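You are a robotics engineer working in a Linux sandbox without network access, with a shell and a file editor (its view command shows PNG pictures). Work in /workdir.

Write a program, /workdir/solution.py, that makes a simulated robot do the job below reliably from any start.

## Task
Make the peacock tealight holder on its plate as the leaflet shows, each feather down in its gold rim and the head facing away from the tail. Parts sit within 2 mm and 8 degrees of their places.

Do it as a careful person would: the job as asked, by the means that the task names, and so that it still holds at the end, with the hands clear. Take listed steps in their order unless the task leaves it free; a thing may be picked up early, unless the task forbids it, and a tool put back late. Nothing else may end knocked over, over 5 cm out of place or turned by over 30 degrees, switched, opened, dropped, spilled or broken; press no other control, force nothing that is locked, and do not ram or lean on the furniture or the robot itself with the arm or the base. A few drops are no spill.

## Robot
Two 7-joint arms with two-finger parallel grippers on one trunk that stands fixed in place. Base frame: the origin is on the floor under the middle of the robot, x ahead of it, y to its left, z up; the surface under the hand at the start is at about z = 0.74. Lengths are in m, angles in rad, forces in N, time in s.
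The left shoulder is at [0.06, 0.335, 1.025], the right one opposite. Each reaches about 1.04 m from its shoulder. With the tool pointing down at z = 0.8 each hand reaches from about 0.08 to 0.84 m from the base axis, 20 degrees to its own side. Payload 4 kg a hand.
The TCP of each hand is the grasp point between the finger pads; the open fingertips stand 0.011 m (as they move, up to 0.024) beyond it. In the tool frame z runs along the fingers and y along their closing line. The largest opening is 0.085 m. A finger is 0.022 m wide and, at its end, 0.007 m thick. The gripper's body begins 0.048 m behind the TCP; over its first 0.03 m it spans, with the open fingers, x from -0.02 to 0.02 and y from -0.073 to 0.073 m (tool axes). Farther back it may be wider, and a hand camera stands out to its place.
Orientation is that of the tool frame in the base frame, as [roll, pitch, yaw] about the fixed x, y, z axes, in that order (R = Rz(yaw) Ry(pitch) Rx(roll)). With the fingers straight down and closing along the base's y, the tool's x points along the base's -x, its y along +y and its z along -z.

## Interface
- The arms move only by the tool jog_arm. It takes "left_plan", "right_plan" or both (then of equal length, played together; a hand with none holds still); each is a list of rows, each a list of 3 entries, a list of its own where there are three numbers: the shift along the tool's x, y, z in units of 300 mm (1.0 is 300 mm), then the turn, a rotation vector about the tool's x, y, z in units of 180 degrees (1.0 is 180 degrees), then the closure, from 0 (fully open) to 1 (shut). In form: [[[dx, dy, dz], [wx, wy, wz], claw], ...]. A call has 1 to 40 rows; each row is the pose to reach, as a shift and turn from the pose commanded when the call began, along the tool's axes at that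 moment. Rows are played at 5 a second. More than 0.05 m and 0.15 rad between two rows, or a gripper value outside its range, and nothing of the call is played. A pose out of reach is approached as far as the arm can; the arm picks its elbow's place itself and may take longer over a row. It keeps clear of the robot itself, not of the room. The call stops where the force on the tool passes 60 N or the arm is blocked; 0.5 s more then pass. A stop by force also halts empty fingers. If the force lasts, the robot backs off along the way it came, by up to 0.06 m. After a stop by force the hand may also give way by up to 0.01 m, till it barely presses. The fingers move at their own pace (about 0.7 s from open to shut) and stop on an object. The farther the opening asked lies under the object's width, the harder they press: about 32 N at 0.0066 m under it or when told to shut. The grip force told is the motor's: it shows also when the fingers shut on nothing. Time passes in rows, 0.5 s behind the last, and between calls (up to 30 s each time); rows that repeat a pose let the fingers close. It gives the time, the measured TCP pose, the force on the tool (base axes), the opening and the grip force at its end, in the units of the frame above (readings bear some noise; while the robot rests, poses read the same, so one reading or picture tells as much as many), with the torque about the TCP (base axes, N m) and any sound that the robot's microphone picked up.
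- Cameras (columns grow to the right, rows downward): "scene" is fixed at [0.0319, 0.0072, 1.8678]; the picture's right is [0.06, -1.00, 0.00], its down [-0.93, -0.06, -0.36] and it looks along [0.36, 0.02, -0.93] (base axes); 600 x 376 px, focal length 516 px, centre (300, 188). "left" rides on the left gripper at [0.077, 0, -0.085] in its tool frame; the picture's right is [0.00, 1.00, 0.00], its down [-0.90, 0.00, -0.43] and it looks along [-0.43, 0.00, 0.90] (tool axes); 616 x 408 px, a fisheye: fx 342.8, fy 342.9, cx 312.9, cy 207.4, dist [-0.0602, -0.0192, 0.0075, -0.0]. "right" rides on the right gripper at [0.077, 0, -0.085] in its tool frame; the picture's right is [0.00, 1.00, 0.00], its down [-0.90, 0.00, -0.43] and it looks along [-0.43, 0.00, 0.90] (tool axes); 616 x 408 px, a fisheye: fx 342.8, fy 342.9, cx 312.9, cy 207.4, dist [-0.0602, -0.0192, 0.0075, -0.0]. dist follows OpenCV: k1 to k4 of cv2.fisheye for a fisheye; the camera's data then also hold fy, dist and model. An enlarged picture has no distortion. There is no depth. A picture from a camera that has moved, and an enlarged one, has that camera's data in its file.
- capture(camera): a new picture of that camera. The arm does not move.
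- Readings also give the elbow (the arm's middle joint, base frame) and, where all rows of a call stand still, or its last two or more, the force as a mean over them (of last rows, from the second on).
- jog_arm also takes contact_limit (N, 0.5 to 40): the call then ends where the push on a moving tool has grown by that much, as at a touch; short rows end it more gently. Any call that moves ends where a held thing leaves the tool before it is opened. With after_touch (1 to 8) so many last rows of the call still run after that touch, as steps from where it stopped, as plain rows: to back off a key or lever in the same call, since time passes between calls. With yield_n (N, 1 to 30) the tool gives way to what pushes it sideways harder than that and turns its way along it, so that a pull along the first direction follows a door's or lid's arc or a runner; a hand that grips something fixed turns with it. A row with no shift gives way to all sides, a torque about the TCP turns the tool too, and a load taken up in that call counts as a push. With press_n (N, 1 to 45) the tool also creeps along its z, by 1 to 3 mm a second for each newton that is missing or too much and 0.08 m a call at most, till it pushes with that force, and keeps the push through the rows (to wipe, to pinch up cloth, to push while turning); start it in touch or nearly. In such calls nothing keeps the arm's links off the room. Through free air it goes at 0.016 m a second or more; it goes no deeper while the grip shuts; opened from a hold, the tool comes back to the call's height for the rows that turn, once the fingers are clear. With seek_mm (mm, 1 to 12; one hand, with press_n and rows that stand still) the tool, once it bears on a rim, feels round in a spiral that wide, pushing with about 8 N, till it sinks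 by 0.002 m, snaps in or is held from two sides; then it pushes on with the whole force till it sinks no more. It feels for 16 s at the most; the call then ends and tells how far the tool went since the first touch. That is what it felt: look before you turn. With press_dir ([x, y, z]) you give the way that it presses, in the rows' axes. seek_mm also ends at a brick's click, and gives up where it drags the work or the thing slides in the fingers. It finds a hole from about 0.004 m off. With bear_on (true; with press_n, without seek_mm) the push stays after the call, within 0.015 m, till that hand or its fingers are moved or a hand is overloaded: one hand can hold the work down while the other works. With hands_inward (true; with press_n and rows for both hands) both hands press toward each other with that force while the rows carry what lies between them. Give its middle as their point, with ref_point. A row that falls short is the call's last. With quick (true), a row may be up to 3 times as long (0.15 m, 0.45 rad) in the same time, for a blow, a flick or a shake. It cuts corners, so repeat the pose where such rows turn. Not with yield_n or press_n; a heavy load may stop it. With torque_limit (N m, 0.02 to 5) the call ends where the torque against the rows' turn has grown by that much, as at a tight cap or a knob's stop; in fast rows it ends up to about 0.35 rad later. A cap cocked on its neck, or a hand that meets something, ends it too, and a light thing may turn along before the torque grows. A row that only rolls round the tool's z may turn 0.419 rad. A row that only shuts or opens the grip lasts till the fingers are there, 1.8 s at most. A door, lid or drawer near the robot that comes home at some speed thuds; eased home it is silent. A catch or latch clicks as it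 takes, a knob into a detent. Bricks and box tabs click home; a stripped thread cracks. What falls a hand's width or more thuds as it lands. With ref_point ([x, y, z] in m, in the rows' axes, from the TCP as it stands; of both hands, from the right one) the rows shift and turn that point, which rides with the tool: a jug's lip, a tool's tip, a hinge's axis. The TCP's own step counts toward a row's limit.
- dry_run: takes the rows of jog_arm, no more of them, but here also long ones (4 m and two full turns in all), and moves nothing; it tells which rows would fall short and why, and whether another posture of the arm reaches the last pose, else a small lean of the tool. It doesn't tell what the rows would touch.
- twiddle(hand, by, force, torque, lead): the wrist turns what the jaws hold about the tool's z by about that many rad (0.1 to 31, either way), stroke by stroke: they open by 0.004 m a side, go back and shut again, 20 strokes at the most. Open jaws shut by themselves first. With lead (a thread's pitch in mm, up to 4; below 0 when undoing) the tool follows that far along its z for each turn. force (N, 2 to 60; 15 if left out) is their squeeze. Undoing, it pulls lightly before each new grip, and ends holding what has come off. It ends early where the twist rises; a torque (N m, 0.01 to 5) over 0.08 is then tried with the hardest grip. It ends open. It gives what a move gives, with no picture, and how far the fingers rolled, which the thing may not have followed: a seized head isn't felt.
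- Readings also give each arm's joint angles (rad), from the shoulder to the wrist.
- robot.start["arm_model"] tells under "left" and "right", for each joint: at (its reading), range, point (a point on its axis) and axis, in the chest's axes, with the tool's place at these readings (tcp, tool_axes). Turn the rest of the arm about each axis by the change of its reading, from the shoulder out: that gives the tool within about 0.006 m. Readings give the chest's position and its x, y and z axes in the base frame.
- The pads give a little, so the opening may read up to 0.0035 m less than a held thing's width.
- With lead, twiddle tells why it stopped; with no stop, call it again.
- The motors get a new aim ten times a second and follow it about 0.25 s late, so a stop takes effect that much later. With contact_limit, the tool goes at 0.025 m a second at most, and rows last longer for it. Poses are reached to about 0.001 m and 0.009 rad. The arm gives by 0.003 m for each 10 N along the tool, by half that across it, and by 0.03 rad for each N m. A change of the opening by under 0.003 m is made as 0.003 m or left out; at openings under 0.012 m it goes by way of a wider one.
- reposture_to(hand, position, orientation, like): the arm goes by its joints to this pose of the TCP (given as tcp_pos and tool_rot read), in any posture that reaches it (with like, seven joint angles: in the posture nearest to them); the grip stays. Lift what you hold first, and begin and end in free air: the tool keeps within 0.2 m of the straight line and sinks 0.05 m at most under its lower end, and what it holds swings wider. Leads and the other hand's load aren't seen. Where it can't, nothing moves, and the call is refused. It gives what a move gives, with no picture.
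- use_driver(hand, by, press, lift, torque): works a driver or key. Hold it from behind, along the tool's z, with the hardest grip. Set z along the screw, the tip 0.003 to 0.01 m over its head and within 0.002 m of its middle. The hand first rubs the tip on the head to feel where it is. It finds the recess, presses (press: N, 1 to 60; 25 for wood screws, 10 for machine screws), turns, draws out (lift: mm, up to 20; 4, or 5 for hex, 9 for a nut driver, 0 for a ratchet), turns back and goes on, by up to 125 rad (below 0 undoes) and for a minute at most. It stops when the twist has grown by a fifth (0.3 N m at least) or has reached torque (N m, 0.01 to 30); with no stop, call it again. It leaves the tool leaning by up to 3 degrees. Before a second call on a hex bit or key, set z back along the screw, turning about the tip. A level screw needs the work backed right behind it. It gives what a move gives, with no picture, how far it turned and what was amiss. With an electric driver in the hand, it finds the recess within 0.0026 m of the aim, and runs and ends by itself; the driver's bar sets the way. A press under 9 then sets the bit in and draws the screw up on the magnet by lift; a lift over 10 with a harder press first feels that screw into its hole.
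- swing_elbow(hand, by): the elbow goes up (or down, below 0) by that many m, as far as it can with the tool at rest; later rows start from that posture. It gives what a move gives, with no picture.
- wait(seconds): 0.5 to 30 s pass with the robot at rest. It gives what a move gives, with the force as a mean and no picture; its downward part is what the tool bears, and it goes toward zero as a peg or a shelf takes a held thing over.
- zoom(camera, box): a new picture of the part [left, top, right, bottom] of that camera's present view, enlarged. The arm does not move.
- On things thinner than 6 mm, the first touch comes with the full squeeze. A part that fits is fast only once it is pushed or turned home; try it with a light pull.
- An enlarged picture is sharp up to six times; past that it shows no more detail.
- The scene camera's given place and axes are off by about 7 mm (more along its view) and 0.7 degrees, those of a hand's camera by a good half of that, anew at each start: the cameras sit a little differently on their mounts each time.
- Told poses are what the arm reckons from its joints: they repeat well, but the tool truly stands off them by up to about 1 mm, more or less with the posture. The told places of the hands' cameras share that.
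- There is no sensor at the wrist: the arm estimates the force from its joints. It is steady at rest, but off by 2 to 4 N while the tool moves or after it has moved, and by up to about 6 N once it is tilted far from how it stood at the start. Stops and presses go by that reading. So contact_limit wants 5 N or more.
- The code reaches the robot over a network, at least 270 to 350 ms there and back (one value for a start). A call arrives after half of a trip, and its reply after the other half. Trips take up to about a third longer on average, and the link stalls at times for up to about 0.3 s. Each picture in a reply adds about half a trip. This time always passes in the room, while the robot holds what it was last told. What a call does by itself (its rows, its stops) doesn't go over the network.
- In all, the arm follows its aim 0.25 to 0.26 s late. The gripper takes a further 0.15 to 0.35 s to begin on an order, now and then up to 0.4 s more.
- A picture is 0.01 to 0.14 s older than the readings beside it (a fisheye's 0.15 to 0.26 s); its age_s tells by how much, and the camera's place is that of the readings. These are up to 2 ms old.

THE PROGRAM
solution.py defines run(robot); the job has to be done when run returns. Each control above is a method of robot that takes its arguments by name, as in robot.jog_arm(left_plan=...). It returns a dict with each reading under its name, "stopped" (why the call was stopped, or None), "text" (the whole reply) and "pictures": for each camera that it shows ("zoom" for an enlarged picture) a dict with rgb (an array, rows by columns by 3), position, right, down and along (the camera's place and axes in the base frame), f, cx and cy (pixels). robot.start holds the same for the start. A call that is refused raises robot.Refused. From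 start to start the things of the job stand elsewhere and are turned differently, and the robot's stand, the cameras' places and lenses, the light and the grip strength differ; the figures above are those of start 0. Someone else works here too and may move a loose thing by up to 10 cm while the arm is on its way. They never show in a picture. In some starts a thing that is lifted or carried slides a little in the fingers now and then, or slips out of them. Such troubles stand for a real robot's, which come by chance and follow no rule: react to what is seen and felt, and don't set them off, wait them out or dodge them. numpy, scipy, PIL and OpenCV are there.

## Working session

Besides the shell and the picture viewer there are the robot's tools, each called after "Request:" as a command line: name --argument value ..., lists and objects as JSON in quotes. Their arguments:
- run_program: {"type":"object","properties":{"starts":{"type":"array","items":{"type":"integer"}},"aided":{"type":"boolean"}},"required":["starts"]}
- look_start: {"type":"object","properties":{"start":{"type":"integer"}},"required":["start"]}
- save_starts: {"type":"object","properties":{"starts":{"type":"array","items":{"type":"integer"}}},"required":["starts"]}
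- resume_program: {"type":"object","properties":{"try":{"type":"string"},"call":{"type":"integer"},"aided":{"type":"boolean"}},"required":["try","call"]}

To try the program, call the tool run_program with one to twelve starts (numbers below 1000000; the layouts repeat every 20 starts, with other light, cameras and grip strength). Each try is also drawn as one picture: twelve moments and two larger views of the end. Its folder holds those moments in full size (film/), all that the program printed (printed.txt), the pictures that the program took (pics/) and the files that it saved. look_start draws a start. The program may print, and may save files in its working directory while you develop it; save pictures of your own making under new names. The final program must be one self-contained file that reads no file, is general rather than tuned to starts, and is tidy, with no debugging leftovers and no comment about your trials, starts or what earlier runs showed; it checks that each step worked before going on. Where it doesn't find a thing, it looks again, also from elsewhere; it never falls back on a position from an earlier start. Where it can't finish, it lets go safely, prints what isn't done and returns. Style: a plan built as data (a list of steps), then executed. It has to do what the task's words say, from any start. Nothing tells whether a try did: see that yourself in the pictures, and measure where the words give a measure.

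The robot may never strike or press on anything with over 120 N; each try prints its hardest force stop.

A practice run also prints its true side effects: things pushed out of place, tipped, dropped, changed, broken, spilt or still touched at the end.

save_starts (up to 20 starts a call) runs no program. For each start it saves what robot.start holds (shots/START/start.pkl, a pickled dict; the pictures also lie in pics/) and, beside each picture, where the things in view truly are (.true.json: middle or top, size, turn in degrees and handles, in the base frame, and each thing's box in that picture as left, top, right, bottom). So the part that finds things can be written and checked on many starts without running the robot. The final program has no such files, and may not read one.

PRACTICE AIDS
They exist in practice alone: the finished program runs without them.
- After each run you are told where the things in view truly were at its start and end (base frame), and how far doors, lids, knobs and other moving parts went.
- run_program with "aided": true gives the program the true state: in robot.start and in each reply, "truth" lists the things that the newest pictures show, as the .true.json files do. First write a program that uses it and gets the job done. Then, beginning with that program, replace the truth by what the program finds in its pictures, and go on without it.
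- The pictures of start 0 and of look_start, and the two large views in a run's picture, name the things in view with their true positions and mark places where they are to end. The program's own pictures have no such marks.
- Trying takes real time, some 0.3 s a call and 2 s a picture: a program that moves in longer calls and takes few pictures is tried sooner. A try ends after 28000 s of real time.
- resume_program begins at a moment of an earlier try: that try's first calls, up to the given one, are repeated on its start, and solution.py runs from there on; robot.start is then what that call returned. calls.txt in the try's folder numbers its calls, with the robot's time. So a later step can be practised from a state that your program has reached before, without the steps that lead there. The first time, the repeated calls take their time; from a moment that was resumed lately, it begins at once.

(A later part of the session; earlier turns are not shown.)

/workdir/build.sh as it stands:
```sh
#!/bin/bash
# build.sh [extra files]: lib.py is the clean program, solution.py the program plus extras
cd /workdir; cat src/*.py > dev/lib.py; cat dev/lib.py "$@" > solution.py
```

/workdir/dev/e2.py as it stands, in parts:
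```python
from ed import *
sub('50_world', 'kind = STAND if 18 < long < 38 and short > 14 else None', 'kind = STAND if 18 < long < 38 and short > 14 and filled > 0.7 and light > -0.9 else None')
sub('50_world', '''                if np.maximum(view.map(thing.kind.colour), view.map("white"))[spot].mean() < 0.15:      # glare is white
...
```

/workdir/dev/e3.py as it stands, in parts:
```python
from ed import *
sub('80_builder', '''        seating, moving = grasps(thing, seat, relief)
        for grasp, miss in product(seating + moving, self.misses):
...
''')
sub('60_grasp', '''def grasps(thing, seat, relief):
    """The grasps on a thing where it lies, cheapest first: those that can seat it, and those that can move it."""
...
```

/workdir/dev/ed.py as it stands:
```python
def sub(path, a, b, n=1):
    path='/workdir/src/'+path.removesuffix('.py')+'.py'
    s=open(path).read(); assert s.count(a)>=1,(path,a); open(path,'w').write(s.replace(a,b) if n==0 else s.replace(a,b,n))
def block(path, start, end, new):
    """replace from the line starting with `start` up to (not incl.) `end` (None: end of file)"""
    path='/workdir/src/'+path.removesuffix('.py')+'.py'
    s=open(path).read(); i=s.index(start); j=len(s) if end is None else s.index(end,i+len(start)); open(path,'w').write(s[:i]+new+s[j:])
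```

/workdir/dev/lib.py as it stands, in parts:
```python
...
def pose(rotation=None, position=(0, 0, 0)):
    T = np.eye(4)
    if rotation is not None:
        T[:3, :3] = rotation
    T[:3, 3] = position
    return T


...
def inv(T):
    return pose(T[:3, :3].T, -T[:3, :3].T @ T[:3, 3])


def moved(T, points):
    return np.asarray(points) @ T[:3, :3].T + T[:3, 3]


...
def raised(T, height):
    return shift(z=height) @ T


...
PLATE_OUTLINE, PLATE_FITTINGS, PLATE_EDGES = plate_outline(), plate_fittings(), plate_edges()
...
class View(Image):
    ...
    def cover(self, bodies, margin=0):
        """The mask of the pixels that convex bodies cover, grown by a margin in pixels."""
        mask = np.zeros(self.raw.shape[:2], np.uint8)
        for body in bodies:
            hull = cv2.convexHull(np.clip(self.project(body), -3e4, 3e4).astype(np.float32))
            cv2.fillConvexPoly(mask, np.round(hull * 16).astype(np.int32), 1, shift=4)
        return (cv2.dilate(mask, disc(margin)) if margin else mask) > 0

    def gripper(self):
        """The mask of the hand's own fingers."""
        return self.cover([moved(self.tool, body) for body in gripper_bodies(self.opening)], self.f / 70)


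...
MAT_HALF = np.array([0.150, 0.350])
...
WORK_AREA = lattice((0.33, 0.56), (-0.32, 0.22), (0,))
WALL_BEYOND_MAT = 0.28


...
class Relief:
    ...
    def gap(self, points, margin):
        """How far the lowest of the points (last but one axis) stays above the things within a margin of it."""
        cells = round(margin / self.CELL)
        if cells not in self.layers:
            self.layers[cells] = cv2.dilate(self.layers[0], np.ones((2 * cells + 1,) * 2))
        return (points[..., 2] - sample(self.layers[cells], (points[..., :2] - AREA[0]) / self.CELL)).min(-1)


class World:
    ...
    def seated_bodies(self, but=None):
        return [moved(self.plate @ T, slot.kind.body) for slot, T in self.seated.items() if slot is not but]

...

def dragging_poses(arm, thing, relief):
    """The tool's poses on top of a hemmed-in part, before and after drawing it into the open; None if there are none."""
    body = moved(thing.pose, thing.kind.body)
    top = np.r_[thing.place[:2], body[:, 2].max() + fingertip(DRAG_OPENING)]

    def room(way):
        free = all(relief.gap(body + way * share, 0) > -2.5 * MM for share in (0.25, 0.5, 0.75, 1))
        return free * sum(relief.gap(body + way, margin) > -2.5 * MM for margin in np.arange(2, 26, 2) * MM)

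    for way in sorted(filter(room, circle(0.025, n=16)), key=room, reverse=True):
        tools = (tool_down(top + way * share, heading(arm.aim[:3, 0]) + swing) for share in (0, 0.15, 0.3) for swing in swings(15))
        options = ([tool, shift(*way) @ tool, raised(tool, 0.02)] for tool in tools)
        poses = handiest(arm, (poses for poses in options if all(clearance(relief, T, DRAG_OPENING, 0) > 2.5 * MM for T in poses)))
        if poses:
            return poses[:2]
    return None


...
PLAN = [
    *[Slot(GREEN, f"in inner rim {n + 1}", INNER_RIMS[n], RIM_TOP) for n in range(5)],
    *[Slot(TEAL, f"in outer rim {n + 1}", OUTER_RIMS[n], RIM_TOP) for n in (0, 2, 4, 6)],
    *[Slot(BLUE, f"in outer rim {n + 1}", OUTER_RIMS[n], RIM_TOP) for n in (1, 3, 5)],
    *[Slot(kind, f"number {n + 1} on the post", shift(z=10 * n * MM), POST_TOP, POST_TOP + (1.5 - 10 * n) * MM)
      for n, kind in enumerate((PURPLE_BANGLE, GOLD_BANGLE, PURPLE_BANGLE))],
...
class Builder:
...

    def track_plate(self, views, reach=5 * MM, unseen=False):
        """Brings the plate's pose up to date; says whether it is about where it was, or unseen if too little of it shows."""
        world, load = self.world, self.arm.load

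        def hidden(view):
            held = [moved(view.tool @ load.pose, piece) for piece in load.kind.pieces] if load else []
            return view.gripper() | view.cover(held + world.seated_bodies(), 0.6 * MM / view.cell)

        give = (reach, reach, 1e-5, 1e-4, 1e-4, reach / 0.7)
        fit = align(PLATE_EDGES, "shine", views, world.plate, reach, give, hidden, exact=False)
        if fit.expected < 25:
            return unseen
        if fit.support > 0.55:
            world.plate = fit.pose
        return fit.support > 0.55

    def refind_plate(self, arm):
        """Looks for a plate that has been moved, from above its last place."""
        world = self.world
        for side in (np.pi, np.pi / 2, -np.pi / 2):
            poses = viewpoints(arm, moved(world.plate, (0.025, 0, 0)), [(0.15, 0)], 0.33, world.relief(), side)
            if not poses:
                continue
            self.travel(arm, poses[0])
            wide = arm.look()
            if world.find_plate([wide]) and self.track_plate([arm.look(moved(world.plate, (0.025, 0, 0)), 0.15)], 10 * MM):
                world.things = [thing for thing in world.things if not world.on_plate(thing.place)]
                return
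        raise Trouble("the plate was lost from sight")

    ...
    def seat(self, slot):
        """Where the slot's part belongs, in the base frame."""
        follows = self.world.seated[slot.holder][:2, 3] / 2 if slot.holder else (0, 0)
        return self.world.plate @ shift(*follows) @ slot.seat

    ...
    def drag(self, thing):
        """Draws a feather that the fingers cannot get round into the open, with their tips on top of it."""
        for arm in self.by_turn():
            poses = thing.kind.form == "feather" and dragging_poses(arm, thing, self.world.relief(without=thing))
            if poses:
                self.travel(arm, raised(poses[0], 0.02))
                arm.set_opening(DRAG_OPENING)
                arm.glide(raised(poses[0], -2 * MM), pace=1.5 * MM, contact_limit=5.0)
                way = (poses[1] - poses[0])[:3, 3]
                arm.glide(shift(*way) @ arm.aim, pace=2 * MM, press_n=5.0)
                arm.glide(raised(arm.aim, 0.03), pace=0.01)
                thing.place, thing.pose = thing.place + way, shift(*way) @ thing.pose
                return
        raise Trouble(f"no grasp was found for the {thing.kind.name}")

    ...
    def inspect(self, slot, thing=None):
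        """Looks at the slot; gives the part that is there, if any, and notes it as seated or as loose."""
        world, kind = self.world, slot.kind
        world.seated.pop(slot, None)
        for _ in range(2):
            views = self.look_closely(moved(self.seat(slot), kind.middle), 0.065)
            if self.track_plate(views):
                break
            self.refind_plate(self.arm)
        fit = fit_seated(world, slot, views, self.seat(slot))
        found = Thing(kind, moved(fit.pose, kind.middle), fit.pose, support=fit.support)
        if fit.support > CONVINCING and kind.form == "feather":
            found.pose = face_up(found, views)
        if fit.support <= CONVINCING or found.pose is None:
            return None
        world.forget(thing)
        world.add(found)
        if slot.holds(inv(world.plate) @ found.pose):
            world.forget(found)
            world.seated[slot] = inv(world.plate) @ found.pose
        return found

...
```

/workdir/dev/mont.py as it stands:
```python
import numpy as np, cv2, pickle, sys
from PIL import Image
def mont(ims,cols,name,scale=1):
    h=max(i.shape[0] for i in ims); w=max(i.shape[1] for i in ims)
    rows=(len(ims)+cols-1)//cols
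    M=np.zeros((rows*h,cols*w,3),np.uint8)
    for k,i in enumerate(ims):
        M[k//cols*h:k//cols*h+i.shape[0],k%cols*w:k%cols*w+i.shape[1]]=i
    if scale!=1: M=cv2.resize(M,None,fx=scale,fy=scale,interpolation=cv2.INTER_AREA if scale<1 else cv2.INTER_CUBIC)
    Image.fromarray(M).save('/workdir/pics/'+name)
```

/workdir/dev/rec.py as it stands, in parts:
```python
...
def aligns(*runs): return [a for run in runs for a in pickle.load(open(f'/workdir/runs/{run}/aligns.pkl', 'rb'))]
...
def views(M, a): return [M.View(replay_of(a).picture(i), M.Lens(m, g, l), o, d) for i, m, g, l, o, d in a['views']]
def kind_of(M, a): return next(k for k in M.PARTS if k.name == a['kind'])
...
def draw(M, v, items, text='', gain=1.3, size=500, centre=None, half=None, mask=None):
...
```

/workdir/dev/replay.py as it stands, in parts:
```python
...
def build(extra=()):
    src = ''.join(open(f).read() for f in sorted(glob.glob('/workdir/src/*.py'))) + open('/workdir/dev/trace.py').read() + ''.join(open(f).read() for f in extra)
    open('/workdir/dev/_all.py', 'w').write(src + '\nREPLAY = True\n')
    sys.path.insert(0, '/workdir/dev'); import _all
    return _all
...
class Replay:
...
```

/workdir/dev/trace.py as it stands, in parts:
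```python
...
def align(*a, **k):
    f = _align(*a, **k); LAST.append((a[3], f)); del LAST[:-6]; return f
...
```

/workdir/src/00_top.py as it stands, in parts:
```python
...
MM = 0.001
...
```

```bash
cd /workdir; cat src/35_fit.py
```

```text
# ---------------------------------------------------------------- fitting shapes to pictures

FREE = (0.05, 0.05, 0.05, 1.0, 1.0, 1.0)
SLIDING = (0.02, 0.02, 1e-5, 1e-4, 1e-4, 0.2)


@dataclass
class Fit:
    pose: np.ndarray
    support: float = 0.0        # the share of the expected outline that was found
    expected: int = 0           # how many of its points should have been in view
    information: np.ndarray = None


def find_edges(view, colour, pixels, normals, reach, exact):
    """How far along each normal, in pixels, the colour ends (or any colour changes most), and how sharply.

    With exact, the edge is then set on the steepest change of the picture itself.
    """
    step = 0.75
    width = int(np.clip(reach / 3, 2, 1.4 * MM / view.cell + 2) / step)
    count = int(reach / step) + width + 4
    offsets = np.arange(-count, count + 1) * step
    lines = (pixels[:, None] + normals[:, None] * offsets[:, None]).astype(np.float32)

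    def profile(layer):
        return cv2.remap(layer, lines, None, cv2.INTER_LINEAR, borderMode=cv2.BORDER_REPLICATE)

    def peak(values, width):
        sums = np.cumsum(values, 1)
        drop = (2 * sums[:, width:-width] - sums[:, :-2 * width] - sums[:, 2 * width:]) / width
        drop = np.linalg.norm(drop, axis=2) if drop.ndim > 2 else drop
        at = offsets[width:-width] + step / 2
        best = (drop * np.exp(-0.6 * (at / reach) ** 2) * (np.abs(at) <= reach))[:, 1:-1].argmax(1) + 1
        before, top, after = (drop[np.arange(len(drop)), best + k] for k in (-1, 0, 1))
        return at[best] + step * np.clip((before - after) / np.minimum(2 * (before - 2 * top + after), -1e-6), -1, 1), top

    found, sharpness = peak(profile(view.map(colour)), width)
    if exact:
        rgb = profile(view.rgb)
        inside, outside = (rgb[:, np.abs(offsets - side * 2.5) < 1.6].mean(1) for side in (-1, 1))
        found = peak((rgb * unit(inside - outside)[:, None]).sum(2), 2)[0]
    return found, sharpness


def stiffness_of(give, axes):
    """The spring that holds a pose, from how far it may give along and about the axes."""
    both = np.kron(np.eye(2), axes)
    return both @ np.diag(1 / np.square(give)) @ both.T


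def settle(points, normals, levels, T, start, stiffness, slack):
    """Moves T so that its points come onto their planes (normal . x = level); outliers are ignored."""
    for _ in range(5):
        gaps = (moved(T, points) * normals).sum(1) - levels
        local = normals @ T[:3, :3]
        jacobian = np.c_[local, np.cross(points, local)]
        weights = 1 / (1 + (gaps / slack) ** 2) ** 1.5 / (2 * slack) ** 2
        information = (jacobian.T * weights) @ jacobian
        pull = (jacobian.T * weights) @ gaps + stiffness @ untwist(inv(start) @ T)
        T = T @ twist(-np.linalg.solve(information + stiffness, pull))
    return T, (moved(T, points) * normals).sum(1) - levels, information


def align(model, colour, views, start, reach, give=FREE, blind=None, exact=True, axes=np.eye(3)):
    """Fits a model's outline to the edges in the views, searching within reach of the pose start.

    give is how far the pose may stray along and about the axes; blind(view) masks what is hidden.
    """
    stiffness = stiffness_of(give, start[:3, :3].T @ axes)
    T, finest = start, max(0.4 * MM, 2 * max(view.cell for view in views))
    masks = [blind(view) if blind else None for view in views]
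    reaches = [reach] + list(np.geomspace(reach, finest, max(int(np.log(reach / finest) / 0.45), 0) + 2)) + [finest]
    for stage, reach in enumerate(reaches):
        points, normals, levels, expected = [], [], [], 0
        for view, mask in zip(views, masks):
            outline = model.outline(view, T)
            pixels, across = view.across(T, *outline)
            shown = view.contains(pixels, 5) & (True if mask is None else ~sample(mask, pixels))
            if not shown.any():
                continue
            pixels, across = pixels[shown], across[shown]
            offsets, sharpness = find_edges(view, colour, pixels, across, reach / view.cell,
                                            exact and stage >= len(reaches) - 2)
            edge, clear = pixels + across * offsets[:, None], sharpness > 0.12
            planes = unit(np.cross(view.rays(edge), view.rays(edge + across[:, ::-1] * (1, -1))))[clear]
            points.append(outline[0][shown][clear])
            normals.append(planes)
            levels.append(planes @ view.eye)
            expected += len(pixels)
        if sum(map(len, points)) < 15:
            return Fit(start, 0.0, expected)
        T, gaps, information = settle(np.vstack(points), np.vstack(normals), np.concatenate(levels),
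                                      T, start, stiffness, 0.4 * reach)
    return Fit(T, (np.abs(gaps) < 0.75 * finest).sum() / expected, expected, information)


def best_of(fits):
    return max(fits, key=lambda fit: fit.support)


def orientations(form):
    """Rotations spread over all that look different for this form of part."""
    count = 600 if form == "round" else 200
    z = 1 - 2 * np.arange(count) / count
    around = np.arange(count) * 2.39996
    ups = np.c_[np.sqrt(1 - z ** 2) * np.cos(around), np.sqrt(1 - z ** 2) * np.sin(around), z]
    tilts = [rotation_onto(UP, up) for up in ups if form == "head" or up[2] > -0.05]
    yaws = [0.0] if form == "round" else np.arange(0, 360, 15) * DEG
    return np.array([tilt @ spin(UP * yaw) for tilt in tilts for yaw in yaws], np.float32)


ORIENTATIONS = {form: orientations(form) for form in ("feather", "round", "head")}


def poses_within(kind, views, contours):
    """The poses, best first, in which the part fills the hulls of its patches in two or more views."""
    normals, levels = [], []
    directions = circle(1.0, n=28)[:, :2]
    for view, contour in zip(views, contours):
        edge = directions * ((contour @ directions.T).max(0)[:, None] + 0.5)
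        planes = unit(np.cross(view.rays(edge), view.rays(edge + directions[:, ::-1] * (1, -1))))
        planes *= np.sign(((view.rays(edge + directions) - view.rays(edge)) * planes).sum(1))[:, None]
        normals.append(planes)
        levels.append(planes @ view.eye)
    normals, levels = np.vstack(normals), np.concatenate(levels)
    points, rotations = kind.shape.points, ORIENTATIONS[kind.form]
    corners = points[ConvexHull(points, qhull_options="QJ").vertices].astype(np.float32)
    turned = normals.astype(np.float32) @ rotations
    room = levels - np.concatenate([(chunk @ corners.T).max(2) for chunk in np.array_split(turned, 24)])
    places = room @ np.linalg.pinv(normals).T
    misfit = np.abs(room - places @ normals.T).mean(1)
    results, damping = [], stiffness_of([0.02] * 3 + [0.2] * 3, np.eye(3))
    for _ in range(6):
        best = misfit.argmin()
        T = pose(Rotation.from_matrix(rotations[best]).as_matrix(), places[best])
        for slack in (3, 2, 1.5, 1, 1, 0.7):
            touching = corners[(normals @ T[:3, :3] @ corners.T).argmax(1)].astype(float)
            T, gaps, _ = settle(touching, normals, levels, T, T, damping, slack * MM)
        results.append((float(np.minimum(np.abs(gaps), 3 * MM).mean()), T))
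        misfit[(rotations * rotations[best]).sum((1, 2)) > 1 + 2 * np.cos(35 * DEG)] = np.inf
    return sorted(results, key=lambda result: result[0])


def calibrate(lens, plate_views, finger_view, plate):
    """Finds the camera's mount from views of the plate and of the fingers; returns the plate's pose and the misfit."""
    jitter = np.diag(np.square([0.3 * MM] * 3 + [0.001] * 3))
    offsets = sorted(lattice(*[np.arange(-2, 3) * 7 * MM] * 3), key=span)

    def sighting(model, colour, view, start, reach, **options):
        """The model's pose in the camera's frame, and the weight that it deserves."""
        fit = Fit(start)
        for offset in offsets:
            if fit.support < 0.85:
                fit = best_of([fit, align(model, colour, [view], start @ shift(*offset), reach, **options)])
        if fit.support < 0.65:
            raise Trouble("the plate or the fingers were not seen clearly")
        covariance = np.linalg.inv(6 * fit.information + np.eye(6)) + jitter
        return inv(view.camera) @ fit.pose, np.linalg.cholesky(np.linalg.inv(covariance)).T

    def unpack(x):
        return twist(x[:6]), plate @ shift(*x[6:9]) @ turn("z", x[9])

    def residuals(x):
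        mount, place = unpack(x)
        return np.concatenate([weight @ untwist(inv(place) @ told @ mount @ seen) for told, seen, weight in plates]
                              + [weight @ untwist(CAMERA @ mount @ seen) for seen, weight in pads] + [x[:6] / 0.008])

    for reach, finger_views in ((7 * MM, []), (3.5 * MM, [finger_view]), (2 * MM, [finger_view])):
        plates = [(view.told, *sighting(PLATE_EDGES, "shine", view, plate, reach, blind=View.gripper, exact=False))
                  for view in plate_views]
        pads = [sighting(pad_edges(view.opening), "dark", view, view.tool, reach, give=[0.01] * 6) for view in finger_views]
        solution = least_squares(residuals, np.zeros(10), x_scale=1e-3)
        lens.mount, plate = unpack(solution.x)
    return plate, float(np.abs(solution.fun).max())
```

```bash
cd /workdir/dev; grep calibrate ../runs/027_start130/trace.txt; grep -h "inspect" ../runs/027_start130/trace.txt | cut -c1-130 | head -14; python rec.py 027_start130 >/dev/null; cat > q5.py <<'EOF'
from rec import *
from mont import mont
M=build()
A=[a for a in aligns('027_start130') if a['call'] in (737,) and a['colour']=='any']
ims=[]
for a in A[:1]:
    k=kind_of(M,a); seat=a['plate']@M.PLAN[0].seat
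    for v in views(M,a):
        ims.append(draw(M,v,[],'',size=450,centre=M.moved(seat,k.middle),half=0.022,gain=1.8))
        ims.append(draw(M,v,[(k.face,a['pose']),(k.face,seat)],'%.2f'%a['support'],size=450,centre=M.moved(seat,k.middle),half=0.022,gain=1.8))
cv2.imwrite('/workdir/pics/m.png',np.vstack([np.hstack(ims[:2]),np.hstack(ims[2:4])])[...,::-1])
EOF
python q5.py
```

```text
[  27     97] calibrate [494.1 -24.1 764.3   0.    0.    0. ] misfit 1.6 mount [ -1.2   0.1   2.8   0.5 -12.8   1.2] 
[  36    151] calibrate [495.7 -25.  762.5   0.    0.   -0. ] misfit 1.1 mount [-1.3 -1.3  1.1  3.5  0.1 -2.1] 
[  86    246] inspect small green feather in inner rim 1: True [-0.3 -0.1 -1.7  0.1  0.6  1.3] 0.69 0.64 0.79 0.80 0.72 0.88 TRUE 
[ 117    293] inspect small green feather in inner rim 2: True [ 0.2 -0.4  0.   0.4 -0.9 -0.2] 0.99 0.94 0.93 0.93 0.95 0.95 TRUE 
[ 148    342] inspect small green feather in inner rim 3: True [ 0.5  0.4 -0.6  0.  -0.8 -3.4] 0.99 0.87 0.93 0.93 0.96 0.96 TRUE 
[ 176    386] inspect small green feather in inner rim 4: True [ 0.3  0.7 -0.5  0.6 -0.7  0.2] 0.99 0.95 0.87 0.94 0.93 0.93 TRUE 
[ 257    530] inspect small green feather in inner rim 5: True [-0.6 -0.5 -0.2 -0.1  1.1  0.6] 0.99 0.94 0.89 0.88 0.97 0.97 TRUE 
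[ 286    580] inspect large teal feather in outer rim 1: True [-0.1 -0.5  0.3  0.   0.1 -0.4] 0.95 0.96 0.94 0.92 0.95 0.95 TRUE l
[ 319    644] inspect large teal feather in outer rim 3: True [ 0.1  0.1 -0.2 -0.5 -0.2  0.3] 0.96 0.81 0.81 0.81 0.90 0.90 TRUE l
[ 368    738] inspect large teal feather in outer rim 5: True [-0.4  0.4  0.  -0.4  0.8  0. ] 0.98 0.82 0.78 0.78 0.89 0.88 TRUE l
[ 396    782] inspect large teal feather in outer rim 7: True [ 0.2 -0.3 -0.4  0.2  0.3 -0.1] 0.96 0.94 0.95 0.95 0.97 0.97 TRUE l
[ 425    829] inspect large blue feather in outer rim 2: True [-0.3  0.  -0.2  0.4 -0.5  0.1] 0.95 0.96 0.96 0.96 0.98 0.98 TRUE l
[ 453    875] inspect large blue feather in outer rim 4: True [ 0.  -0.6  0.1 -0.3 -0.5  0.1] 0.94 0.81 0.92 0.92 0.90 0.90 TRUE l
[ 503    984] inspect large blue feather in outer rim 6: True [-0.2  0.   0.1  0.1 -0.4  0.3] 0.94 0.95 0.96 0.96 0.94 0.94 TRUE l
[ 533   1028] inspect purple bangle number 1 on the post: False [ 0.2 -0.1 21.1 -4.7 18.4 -3.7] 0.91 0.92 0.93 0.93 0.93 0.54 TRUE
[ 537   1035] inspect purple bangle number 1 on the post: False [ 0.1 -0.2 21.  -4.4 17.6 -3.6] 0.94 0.94 0.95 0.93 0.94 0.56 TRUE
```

View /workdir/pics/m.png

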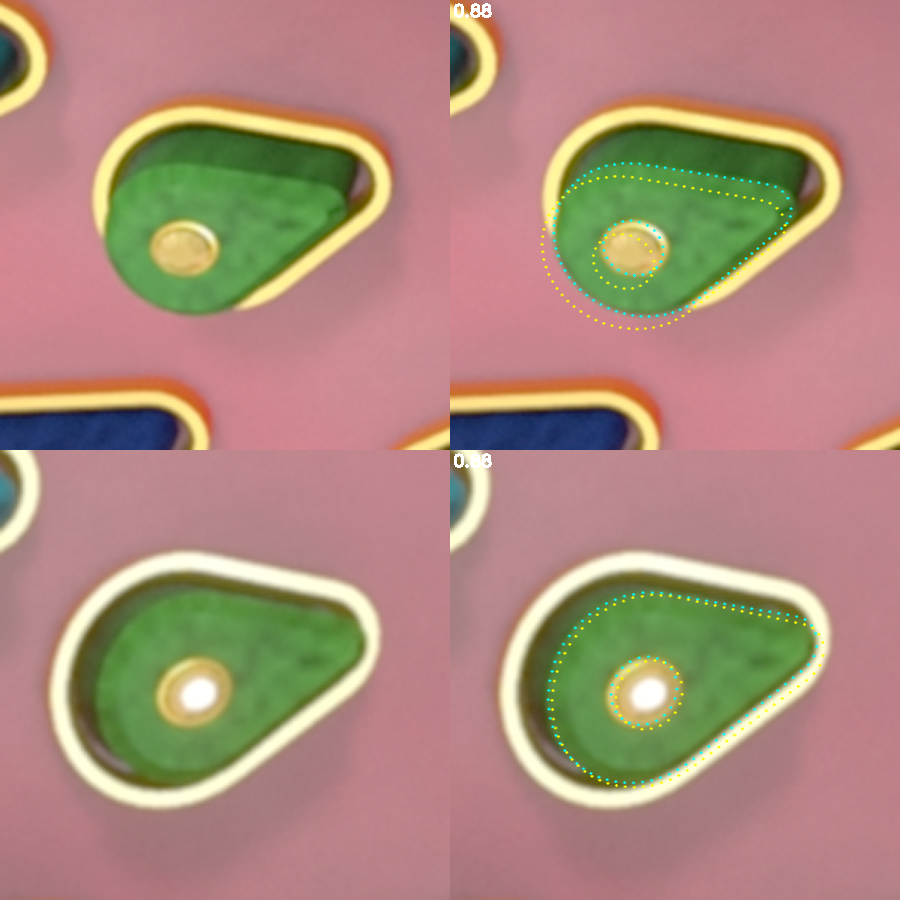

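```bash
cd /workdir/dev; cat > e4.py <<'EOF'
from ed import *
block('80_builder', '    def track_plate(', '    def refind_plate(', '''    def track_plate(self, views, reach=5 * MM, unseen=False, covered=()):
        """Brings the plate's pose up to date; says whether it is about where it was, or unseen if too little of it shows.

        Two views also tell how far off the camera's height is, and are corrected for that.
        """
        world, load = self.world, self.arm.load

        def hidden(view):
            held = [moved(view.tool @ load.pose, piece) for piece in load.kind.pieces] if load else []
            return view.gripper() | view.cover([*held, *covered, *world.seated_bodies()], 0.6 * MM / view.cell)

        give = (reach, reach, 2 * MM if len(views) > 1 else 1e-5, 1e-4, 1e-4, reach / 0.7)
        fit = align(PLATE_EDGES, "shine", views, world.plate, reach, give, hidden, exact=False)
        if fit.expected < 25:
            return unseen
        if fit.support > 0.55:
            error = world.plate[2, 3] - fit.pose[2, 3]
            world.plate = raised(fit.pose, error)
            for view in views:
                view.told, view.tool = raised(view.told, error), raised(view.tool, error)
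        return fit.support > 0.55

''')
sub('80_builder', '''            if self.track_plate(views):
                break''', '''            if self.track_plate(views, covered=[moved(self.seat(slot), kind.body)]):
                break''')
sub('60_grasp', '''def dragging_poses(arm, thing, relief):
    """The tool's poses on top of a hemmed-in part, before and after drawing it into the open; None if there are none."""
    body = moved(thing.pose, thing.kind.body)
''', '''def dragging_poses(arm, thing, world):
    """The tool's poses on top of a hemmed-in part, before and after drawing it into the open; None if there are none."""
    relief, body = world.relief(without=thing), moved(thing.pose, thing.kind.body)
''')
sub('60_grasp', '''        free = all(relief.gap(body + way * share, 0) > -2.5 * MM for share in (0.25, 0.5, 0.75, 1))
''', '''        free = (all(relief.gap(body + way * share, 0) > -2.5 * MM for share in (0.25, 0.5, 0.75, 1))
                and moved(inv(world.mat), thing.place + way)[0] > -MAT_HALF[0] - TABLE_BEFORE_MAT + 12 * MM)
''')
sub('80_builder', 'dragging_poses(arm, thing, self.world.relief(without=thing))', 'dragging_poses(arm, thing, self.world)')
sub('50_world', 'WALL_BEYOND_MAT = 0.28\n', 'WALL_BEYOND_MAT, TABLE_BEFORE_MAT = 0.28, 0.045\n')
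EOF
python e4.py; cd ..; ./build.sh dev/trace.py
```

```text
(no output)
```

Request:
run_program --starts '[137,138,139,140,144,146]' --aided true

```text
start 137: the program ran to its end; ended at 1354 s after 698 calls; force stops 0; side effects: none; picture: runs/028_start137/film.png
truly, at the start (base frame, m): peacock plate middle [0.463, -0.125, 0.772], turned -90.0 degrees; purple silk bangle middle [0.306, -0.33, 0.756], turned -7.0 degrees; gold silk bangle middle [0.325, -0.449, 0.756], turned -87.0 degrees; purple silk bangle middle [0.445, -0.415, 0.756], turned -90.0 degrees; candle cup middle [0.424, -0.34, 0.761], turned -34.0 degrees; tealight middle [0.545, -0.315, 0.759], turned -90.0 degrees; peacock head middle [0.496, -0.498, 0.78], turned 75.0 degrees; large teal feather middle [0.635, 0.128, 0.746], turned -42.0 degrees; large blue feather middle [0.578, 0.096, 0.757], turned 89.0 degrees; large teal feather middle [0.43, 0.192, 0.757], turned 171.0 degrees; large blue feather middle [0.552, 0.227, 0.755], turned 90.0 degrees; large teal feather middle [0.427, 0.268, 0.746], turned 0.0 degrees; large blue feather middle [0.33, 0.22, 0.757], turned -34.0 degrees; large teal feather middle [0.59, 0.196, 0.757], turned 86.0 degrees; small green feather middle [0.453, 0.031, 0.757], turned -80.0 degrees; small green feather middle [0.329, 0.022, 0.757], turned -174.0 degrees
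truly, at the end (base frame, m): peacock plate middle [0.462, -0.125, 0.772], turned -90.0 degrees; purple silk bangle middle [0.444, -0.125, 0.768], turned -8.0 degrees; gold silk bangle middle [0.444, -0.126, 0.778], turned -88.0 degrees; purple silk bangle middle [0.445, -0.125, 0.788], turned -76.0 degrees; candle cup middle [0.445, -0.125, 0.794], turned -34.0 degrees; tealight middle [0.444, -0.125, 0.806], turned -90.0 degrees; peacock head middle [0.379, -0.125, 0.803], turned -90.0 degrees; large teal feather middle [0.53, -0.174, 0.769], turned -32.0 degrees; large blue feather middle [0.494, -0.21, 0.769], turned -58.0 degrees; large teal feather middle [0.445, -0.224, 0.769], turned -90.0 degrees; large blue feather middle [0.494, -0.041, 0.769], turned 59.0 degrees; large teal feather middle [0.444, -0.027, 0.769], turned 89.0 degrees; large blue feather middle [0.543, -0.125, 0.769], turned 1.0 degrees; large teal feather middle [0.53, -0.076, 0.769], turned 30.0 degrees; small green feather middle [0.46, -0.186, 0.769], turned -74.0 degrees; small green feather middle [0.494, -0.164, 0.769], turned -36.0 degrees
small green feather in inner rim 3: the small green feather slipped out of the fingers
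large blue feather in outer rim 4: the large blue feather has moved in the fingers
The peacock tealight holder is finished.
calls 698 sim 1354 cpu 94 real 966

start 138: the program ran to its end; ended at 1386 s after 739 calls; force stops 0; side effects: none; picture: runs/028_start138/film.png
truly, at the start (base frame, m): peacock plate middle [0.463, -0.075, 0.772], turned -90.0 degrees; purple silk bangle middle [0.288, -0.217, 0.753], turned -174.0 degrees; gold silk bangle middle [0.397, -0.26, 0.756], turned 4.0 degrees; purple silk bangle middle [0.488, -0.381, 0.756], turned 175.0 degrees; candle cup middle [0.29, -0.042, 0.759], turned 143.0 degrees; tealight middle [0.515, -0.247, 0.759], turned 12.0 degrees; peacock head middle [0.455, -0.458, 0.78], turned -112.0 degrees; large teal feather middle [0.603, 0.202, 0.752], turned 14.0 degrees; large blue feather middle [0.536, 0.084, 0.757], turned -73.0 degrees; large teal feather middle [0.501, 0.321, 0.746], turned -157.0 degrees; large blue feather middle [0.452, 0.084, 0.757], turned 38.0 degrees; large teal feather middle [0.364, 0.245, 0.757], turned 29.0 degrees; large blue feather middle [0.547, 0.233, 0.757], turned -98.0 degrees; large teal feather middle [0.286, 0.065, 0.752], turned 133.0 degrees; small green feather middle [0.345, 0.168, 0.757], turned -3.0 degrees; small green feather middle [0.463, 0.178, 0.757], turned 44.0 degrees
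truly, at the end (base frame, m): peacock plate middle [0.463, -0.075, 0.772], turned -90.0 degrees; purple silk bangle middle [0.446, -0.074, 0.768], turned -174.0 degrees; gold silk bangle middle [0.444, -0.075, 0.778], turned 4.0 degrees; purple silk bangle middle [0.445, -0.075, 0.788], turned 176.0 degrees; candle cup middle [0.444, -0.075, 0.794], turned 148.0 degrees; tealight middle [0.445, -0.075, 0.806], turned 12.0 degrees; peacock head middle [0.379, -0.075, 0.803], turned -90.0 degrees; large teal feather middle [0.445, -0.173, 0.769], turned -92.0 degrees; large blue feather middle [0.495, -0.16, 0.769], turned -61.0 degrees; large teal feather middle [0.446, 0.023, 0.769], turned 89.0 degrees; large blue feather middle [0.544, -0.075, 0.769], turned 0.0 degrees; large teal feather middle [0.53, -0.026, 0.769], turned 31.0 degrees; large blue feather middle [0.494, 0.01, 0.769], turned 60.0 degrees; large teal feather middle [0.53, -0.124, 0.769], turned -28.0 degrees; small green feather middle [0.494, -0.114, 0.769], turned -38.0 degrees; small green feather middle [0.508, -0.075, 0.769], turned 1.0 degrees
The peacock tealight holder is finished.
calls 739 sim 1386 cpu 98 real 1024

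start 139: the program ran to its end; ended at 1183 s after 654 calls; force stops 0; side effects: none; picture: runs/028_start139/film.png
truly, at the start (base frame, m): peacock plate middle [0.513, -0.125, 0.772], turned -90.0 degrees; purple silk bangle middle [0.395, -0.315, 0.756], turned -90.0 degrees; gold silk bangle middle [0.363, -0.406, 0.756], turned 171.0 degrees; purple silk bangle middle [0.474, -0.494, 0.751], turned 164.0 degrees; candle cup middle [0.51, -0.317, 0.761], turned 109.0 degrees; tealight middle [0.6, -0.331, 0.759], turned 108.0 degrees; peacock head middle [0.56, -0.448, 0.791], turned -14.0 degrees; large teal feather middle [0.726, 0.099, 0.746], turned -33.0 degrees; large blue feather middle [0.608, 0.076, 0.757], turned 43.0 degrees; large teal feather middle [0.533, 0.238, 0.749], turned -18.0 degrees; large blue feather middle [0.361, 0.206, 0.757], turned -172.0 degrees; large teal feather middle [0.458, 0.234, 0.75], turned -157.0 degrees; large blue feather middle [0.502, 0.172, 0.757], turned -152.0 degrees; large teal feather middle [0.424, 0.087, 0.757], turned -90.0 degrees; small green feather middle [0.536, 0.042, 0.757], turned -141.0 degrees; small green feather middle [0.377, -0.223, 0.757], turned -32.0 degrees
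truly, at the end (base frame, m): peacock plate middle [0.513, -0.125, 0.772], turned -90.0 degrees; purple silk bangle middle [0.495, -0.125, 0.768], turned -91.0 degrees; gold silk bangle middle [0.495, -0.125, 0.778], turned 171.0 degrees; purple silk bangle middle [0.495, -0.124, 0.788], turned 172.0 degrees; candle cup middle [0.495, -0.124, 0.794], turned 109.0 degrees; tealight middle [0.495, -0.124, 0.806], turned 108.0 degrees; peacock head middle [0.429, -0.125, 0.803], turned -93.0 degrees; large teal feather middle [0.58, -0.174, 0.769], turned -31.0 degrees; large blue feather middle [0.544, -0.21, 0.769], turned -59.0 degrees; large teal feather middle [0.58, -0.076, 0.769], turned 29.0 degrees; large blue feather middle [0.544, -0.04, 0.769], turned 59.0 degrees; large teal feather middle [0.496, -0.027, 0.769], turned 90.0 degrees; large blue feather middle [0.593, -0.124, 0.769], turned 0.0 degrees; large teal feather middle [0.495, -0.223, 0.769], turned -90.0 degrees; small green feather middle [0.557, -0.125, 0.769], turned 0.0 degrees; small green feather middle [0.511, -0.185, 0.769], turned -74.0 degrees
purple bangle number 3 on the post: the fingers did not close on the purple bangle
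The peacock tealight holder is finished.
calls 654 sim 1183 cpu 89 real 924

start 140: the program ran to its end; ended at 1316 s after 659 calls; force stops 0; side effects: none; picture: runs/028_start140/film.png
truly, at the start (base frame, m): peacock plate middle [0.413, 0.025, 0.772], turned -90.0 degrees; purple silk bangle middle [0.254, -0.163, 0.756], turned 89.0 degrees; gold silk bangle middle [0.373, -0.188, 0.756], turned -2.0 degrees; purple silk bangle middle [0.497, -0.361, 0.745], turned -144.0 degrees; candle cup middle [0.235, -0.047, 0.757], turned -101.0 degrees; tealight middle [0.533, -0.16, 0.759], turned -172.0 degrees; peacock head middle [0.405, -0.365, 0.78], turned 1.0 degrees; large teal feather middle [0.459, 0.186, 0.757], turned -48.0 degrees; large blue feather middle [0.538, 0.264, 0.757], turned 10.0 degrees; large teal feather middle [0.28, 0.414, 0.746], turned -98.0 degrees; large blue feather middle [0.232, 0.014, 0.749], turned 94.0 degrees; large teal feather middle [0.336, 0.409, 0.746], turned 32.0 degrees; large blue feather middle [0.305, 0.329, 0.757], turned 123.0 degrees; large teal feather middle [0.347, 0.224, 0.757], turned 65.0 degrees; small green feather middle [0.255, 0.125, 0.757], turned -32.0 degrees; small green feather middle [0.223, 0.344, 0.746], turned -113.0 degrees
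truly, at the end (base frame, m): peacock plate middle [0.413, 0.025, 0.772], turned -90.0 degrees; purple silk bangle middle [0.396, 0.024, 0.768], turned 91.0 degrees; gold silk bangle middle [0.395, 0.025, 0.778], turned -3.0 degrees; purple silk bangle middle [0.395, 0.025, 0.788], turned -143.0 degrees; candle cup middle [0.395, 0.025, 0.794], turned -101.0 degrees; tealight middle [0.395, 0.025, 0.806], turned -172.0 degrees; peacock head middle [0.329, 0.025, 0.803], turned -90.0 degrees; large teal feather middle [0.395, -0.073, 0.769], turned -92.0 degrees; large blue feather middle [0.444, -0.06, 0.769], turned -62.0 degrees; large teal feather middle [0.395, 0.124, 0.769], turned 90.0 degrees; large blue feather middle [0.493, 0.025, 0.769], turned -1.0 degrees; large teal feather middle [0.48, 0.074, 0.769], turned 30.0 degrees; large blue feather middle [0.444, 0.11, 0.769], turned 57.0 degrees; large teal feather middle [0.48, -0.024, 0.769], turned -30.0 degrees; small green feather middle [0.41, -0.035, 0.769], turned -77.0 degrees; small green feather middle [0.41, 0.086, 0.769], turned 77.0 degrees
The peacock tealight holder is finished.
calls 659 sim 1316 cpu 91 real 956

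start 144: the program ran to its end; ended at 4234 s after 1833 calls; force stops 0; side effects: none; picture: runs/028_start144/film.png
truly, at the start (base frame, m): peacock plate middle [0.463, -0.075, 0.772], turned -90.0 degrees; purple silk bangle middle [0.293, -0.157, 0.754], turned -177.0 degrees; gold silk bangle middle [0.296, -0.061, 0.756], turned -180.0 degrees; purple silk bangle middle [0.438, -0.471, 0.745], turned 114.0 degrees; candle cup middle [0.434, -0.286, 0.761], turned 87.0 degrees; tealight middle [0.525, -0.284, 0.759], turned -126.0 degrees; peacock head middle [0.537, -0.441, 0.78], turned -135.0 degrees; large teal feather middle [0.668, 0.169, 0.746], turned 137.0 degrees; large blue feather middle [0.544, 0.165, 0.757], turned 12.0 degrees; large teal feather middle [0.355, 0.289, 0.749], turned 168.0 degrees; large blue feather middle [0.454, 0.08, 0.757], turned 16.0 degrees; large teal feather middle [0.483, 0.288, 0.75], turned -43.0 degrees; large blue feather middle [0.404, 0.267, 0.757], turned 169.0 degrees; large teal feather middle [0.31, 0.082, 0.757], turned 3.0 degrees; small green feather middle [0.285, 0.196, 0.746], turned 53.0 degrees; small green feather middle [0.332, 0.166, 0.757], turned 19.0 degrees
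truly, at the end (base frame, m): peacock plate middle [0.463, -0.075, 0.772], turned -90.0 degrees; purple silk bangle middle [0.444, -0.074, 0.768], turned -178.0 degrees; gold silk bangle middle [0.446, -0.074, 0.778], turned 180.0 degrees; purple silk bangle middle [0.445, -0.075, 0.788], turned 116.0 degrees; candle cup middle [0.444, -0.075, 0.794], turned 117.0 degrees; tealight middle [0.525, -0.284, 0.759], turned -126.0 degrees; peacock head middle [0.537, -0.441, 0.78], turned -135.0 degrees; large teal feather middle [0.445, -0.173, 0.769], turned -88.0 degrees; large blue feather middle [0.543, -0.074, 0.769], turned 2.0 degrees; large teal feather middle [0.445, 0.023, 0.769], turned 91.0 degrees; large blue feather middle [0.494, -0.16, 0.769], turned -59.0 degrees; large teal feather middle [0.531, -0.026, 0.769], turned 32.0 degrees; large blue feather middle [0.494, 0.011, 0.769], turned 61.0 degrees; large teal feather middle [0.53, -0.124, 0.769], turned -30.0 degrees; small green feather middle [0.461, -0.014, 0.769], turned 76.0 degrees; small green feather middle [0.494, -0.113, 0.769], turned -38.0 degrees
small green feather in inner rim 3: the small green feather slipped out of the fingers
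tealight in the cup: no tealight was found
tealight in the cup: no tealight was found
tealight in the cup: no tealight was found
tealight in the cup: no tealight was found
tealight in the cup: no tealight was found
tealight in the cup: no tealight was found
tealight in the cup: no tealight was found
tealight in the cup: no tealight was found
tealight in the cup: no tealight was found
tealight in the cup: no tealight was found
tealight in the cup: no tealight was found
tealight in the cup: no tealight was found
tealight in the cup: no tealight was found
tealight in the cup: no tealight was found
tealight in the cup: no tealight was found
tealight in the cup: no tealight was found
Not done: tealight in the cup; peacock head in its socket
calls 1833 sim 4234 cpu 291 real 3223

start 146: the program ran to its end; ended at 1275 s after 678 calls; force stops 0; side effects: none; picture: runs/028_start146/film.png
truly, at the start (base frame, m): peacock plate middle [0.512, 0.025, 0.772], turned -90.0 degrees; purple silk bangle middle [0.343, -0.12, 0.754], turned -176.0 degrees; gold silk bangle middle [0.345, -0.29, 0.755], turned -27.0 degrees; purple silk bangle middle [0.48, -0.301, 0.756], turned -180.0 degrees; candle cup middle [0.492, -0.152, 0.761], turned 81.0 degrees; tealight middle [0.591, -0.143, 0.759], turned 84.0 degrees; peacock head middle [0.589, -0.24, 0.791], turned 6.0 degrees; large teal feather middle [0.747, 0.251, 0.746], turned 46.0 degrees; large blue feather middle [0.622, 0.21, 0.757], turned -50.0 degrees; large teal feather middle [0.403, 0.409, 0.746], turned 30.0 degrees; large blue feather middle [0.618, 0.374, 0.757], turned -117.0 degrees; large teal feather middle [0.494, 0.325, 0.757], turned -121.0 degrees; large blue feather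 middle [0.437, 0.281, 0.757], turned 41.0 degrees; large teal feather middle [0.437, 0.193, 0.757], turned 172.0 degrees; small green feather middle [0.628, 0.324, 0.757], turned 85.0 degrees; small green feather middle [0.534, 0.225, 0.757], turned 167.0 degrees
truly, at the end (base frame, m): peacock plate middle [0.512, 0.025, 0.772], turned -90.0 degrees; purple silk bangle middle [0.494, 0.025, 0.768], turned -179.0 degrees; gold silk bangle middle [0.495, 0.025, 0.778], turned -25.0 degrees; purple silk bangle middle [0.494, 0.025, 0.788], turned 179.0 degrees; candle cup middle [0.494, 0.025, 0.794], turned 82.0 degrees; tealight middle [0.494, 0.025, 0.806], turned 84.0 degrees; peacock head middle [0.429, 0.025, 0.803], turned -90.0 degrees; large teal feather middle [0.495, 0.124, 0.769], turned 91.0 degrees; large blue feather middle [0.544, -0.06, 0.769], turned -58.0 degrees; large teal feather middle [0.58, 0.075, 0.769], turned 27.0 degrees; large blue feather middle [0.544, 0.11, 0.769], turned 62.0 degrees; large teal feather middle [0.58, -0.024, 0.769], turned -29.0 degrees; large blue feather middle [0.593, 0.025, 0.769], turned 0.0 degrees; large teal feather middle [0.495, -0.073, 0.769], turned -90.0 degrees; small green feather middle [0.544, 0.063, 0.769], turned 39.0 degrees; small green feather middle [0.544, -0.013, 0.769], turned -37.0 degrees
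large teal feather in outer rim 5: the fingers did not close on the large teal feather
large teal feather in outer rim 7: the large teal feather slipped out of the fingers
peacock head in its socket: the peacock head has moved in the fingers
The peacock tealight holder is finished.
calls 678 sim 1275 cpu 95 real 978
```

```bash
cd /workdir/dev; grep -n "tealight" ../runs/028_start144/trace.txt | cut -c1-220 | head -24; grep -m1 survey ../runs/028_start144/trace.txt | cut -c1-260
```

```text
18:      tealight [ 527.  -288.9  758. ] s0.80 n2
23:      tealight [575.2 -93.8 758. ] s0.80 n1
24:      tealight [178.9 134.4 747. ] s0.80 n1
308:      tealight [182.9 -23.8 747.3] s0.80 n1
309:      tealight [ 526.9 -290.3  758.3] s0.80 n2
311:      tealight [181.3 132.4 747.3] s0.80 n1 
332:[ 724   1431] examine right tealight [182.9 -23.8 747.3] s0.80 n1 -> None  
333:[ 729   1451] examine right tealight [181.3 132.4 747.3] s0.80 n1 -> None  
337:      tealight [ 526.8 -289.7  758.3] s0.80 n2
339:      tealight [179.2 135.  747.3] s0.80 n1 
342:[ 757   1532] examine right tealight [ 526.8 -289.7  758.3] s0.80 n2 -> None  
343:[ 762   1541] examine right tealight [179.2 135.  747.3] s0.80 n1 -> None  
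347:      tealight [ 526.9 -289.8  758.3] s0.80 n2
349:      tealight [179.5 135.6 747.3] s0.80 n1 
352:[ 783   1601] attempt TROUBLE no tealight was found
353:[ 790   1615] examine right tealight [ 526.9 -289.8  758.3] s0.80 n2 -> None  
354:[ 795   1623] examine right tealight [179.5 135.6 747.3] s0.80 n1 -> None  
358:      tealight [183.6 -24.5 747.3] s0.80 n1
359:      tealight [ 527.  -290.4  758.3] s0.80 n2
361:      tealight [180.5 132.6 747.3] s0.80 n1 
364:[ 823   1697] examine right tealight [ 527.  -290.4  758.3] s0.80 n2 -> None  
365:[ 828   1705] examine right tealight [183.6 -24.5 747.3] s0.80 n1 -> None  
366:[ 833   1712] examine right tealight [180.5 132.6 747.3] s0.80 n1 -> None  
370:      tealight [ 527.2 -289.9  758.3] s0.80 n2
[  20     63] survey plate [444. -72. 763.   0.   0.   0.] mat [444.8 -72.4 751.   -0.   -0.    0.1] leaflet [ 640.7 -129.4  740.     0.    -0.     2.1] grey [array([181., 155., 123.]), array([255., 252., 213.])]
```

```bash
cd /workdir/dev; cat > q6.py <<'EOF'
from replay import *
R=Replay('028_start144')
ks=[i for i in R.files if 750<=i<=757]+[i for i in R.files if i<20][2:8]
print(ks,[R.log[i][1]['camera'] for i in ks])
ims=[cv2.resize(cv2.imread(R.files[i]),(400,400)) for i in ks[-9:]]
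cv2.imwrite('/workdir/pics/m.png',np.vstack([np.hstack(ims[i:i+3]) for i in (0,3,6)]))
EOF
python q6.py; grep -h -m1 survey ../runs/02[678]*/trace.txt | sed 's/.*grey//'
```

```text
[753, 755, 756, 8, 10, 13, 15, 17, 19] ['right', 'right', 'right', 'left', 'left', 'right', 'right', 'right', 'right']
 [array([170., 160., 134.]), array([162., 152., 125.])]
 [array([157., 154., 137.]), array([159., 149., 128.])]
 [array([155., 148., 126.]), array([164., 159., 133.])]
 [array([160., 158., 145.]), array([165., 159., 141.])]
 [array([133., 128., 108.]), array([163., 149., 123.])]
 [array([157., 148., 126.]), array([165., 155., 130.])]
 [array([173., 163., 138.]), array([137., 129., 109.])]
 [array([164., 155., 132.]), array([161., 152., 130.])]
 [array([162., 148., 124.]), array([168., 168., 151.])]
 [array([182., 155., 128.]), array([181., 172., 150.])]
 [array([134., 137., 120.]), array([153., 143., 120.])]
 [array([189., 178., 149.]), array([162., 155., 130.])]
 [array([159., 154., 132.]), array([175., 163., 133.])]
 [array([167., 162., 143.]), array([140., 132., 114.])]
 [array([171., 162., 139.]), array([155., 145., 122.])]
 [array([158., 150., 130.]), array([138., 131., 112.])]
 [array([181., 155., 123.]), array([255., 252., 213.])]
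 [array([170., 161., 136.]), array([174., 163., 139.])]
```

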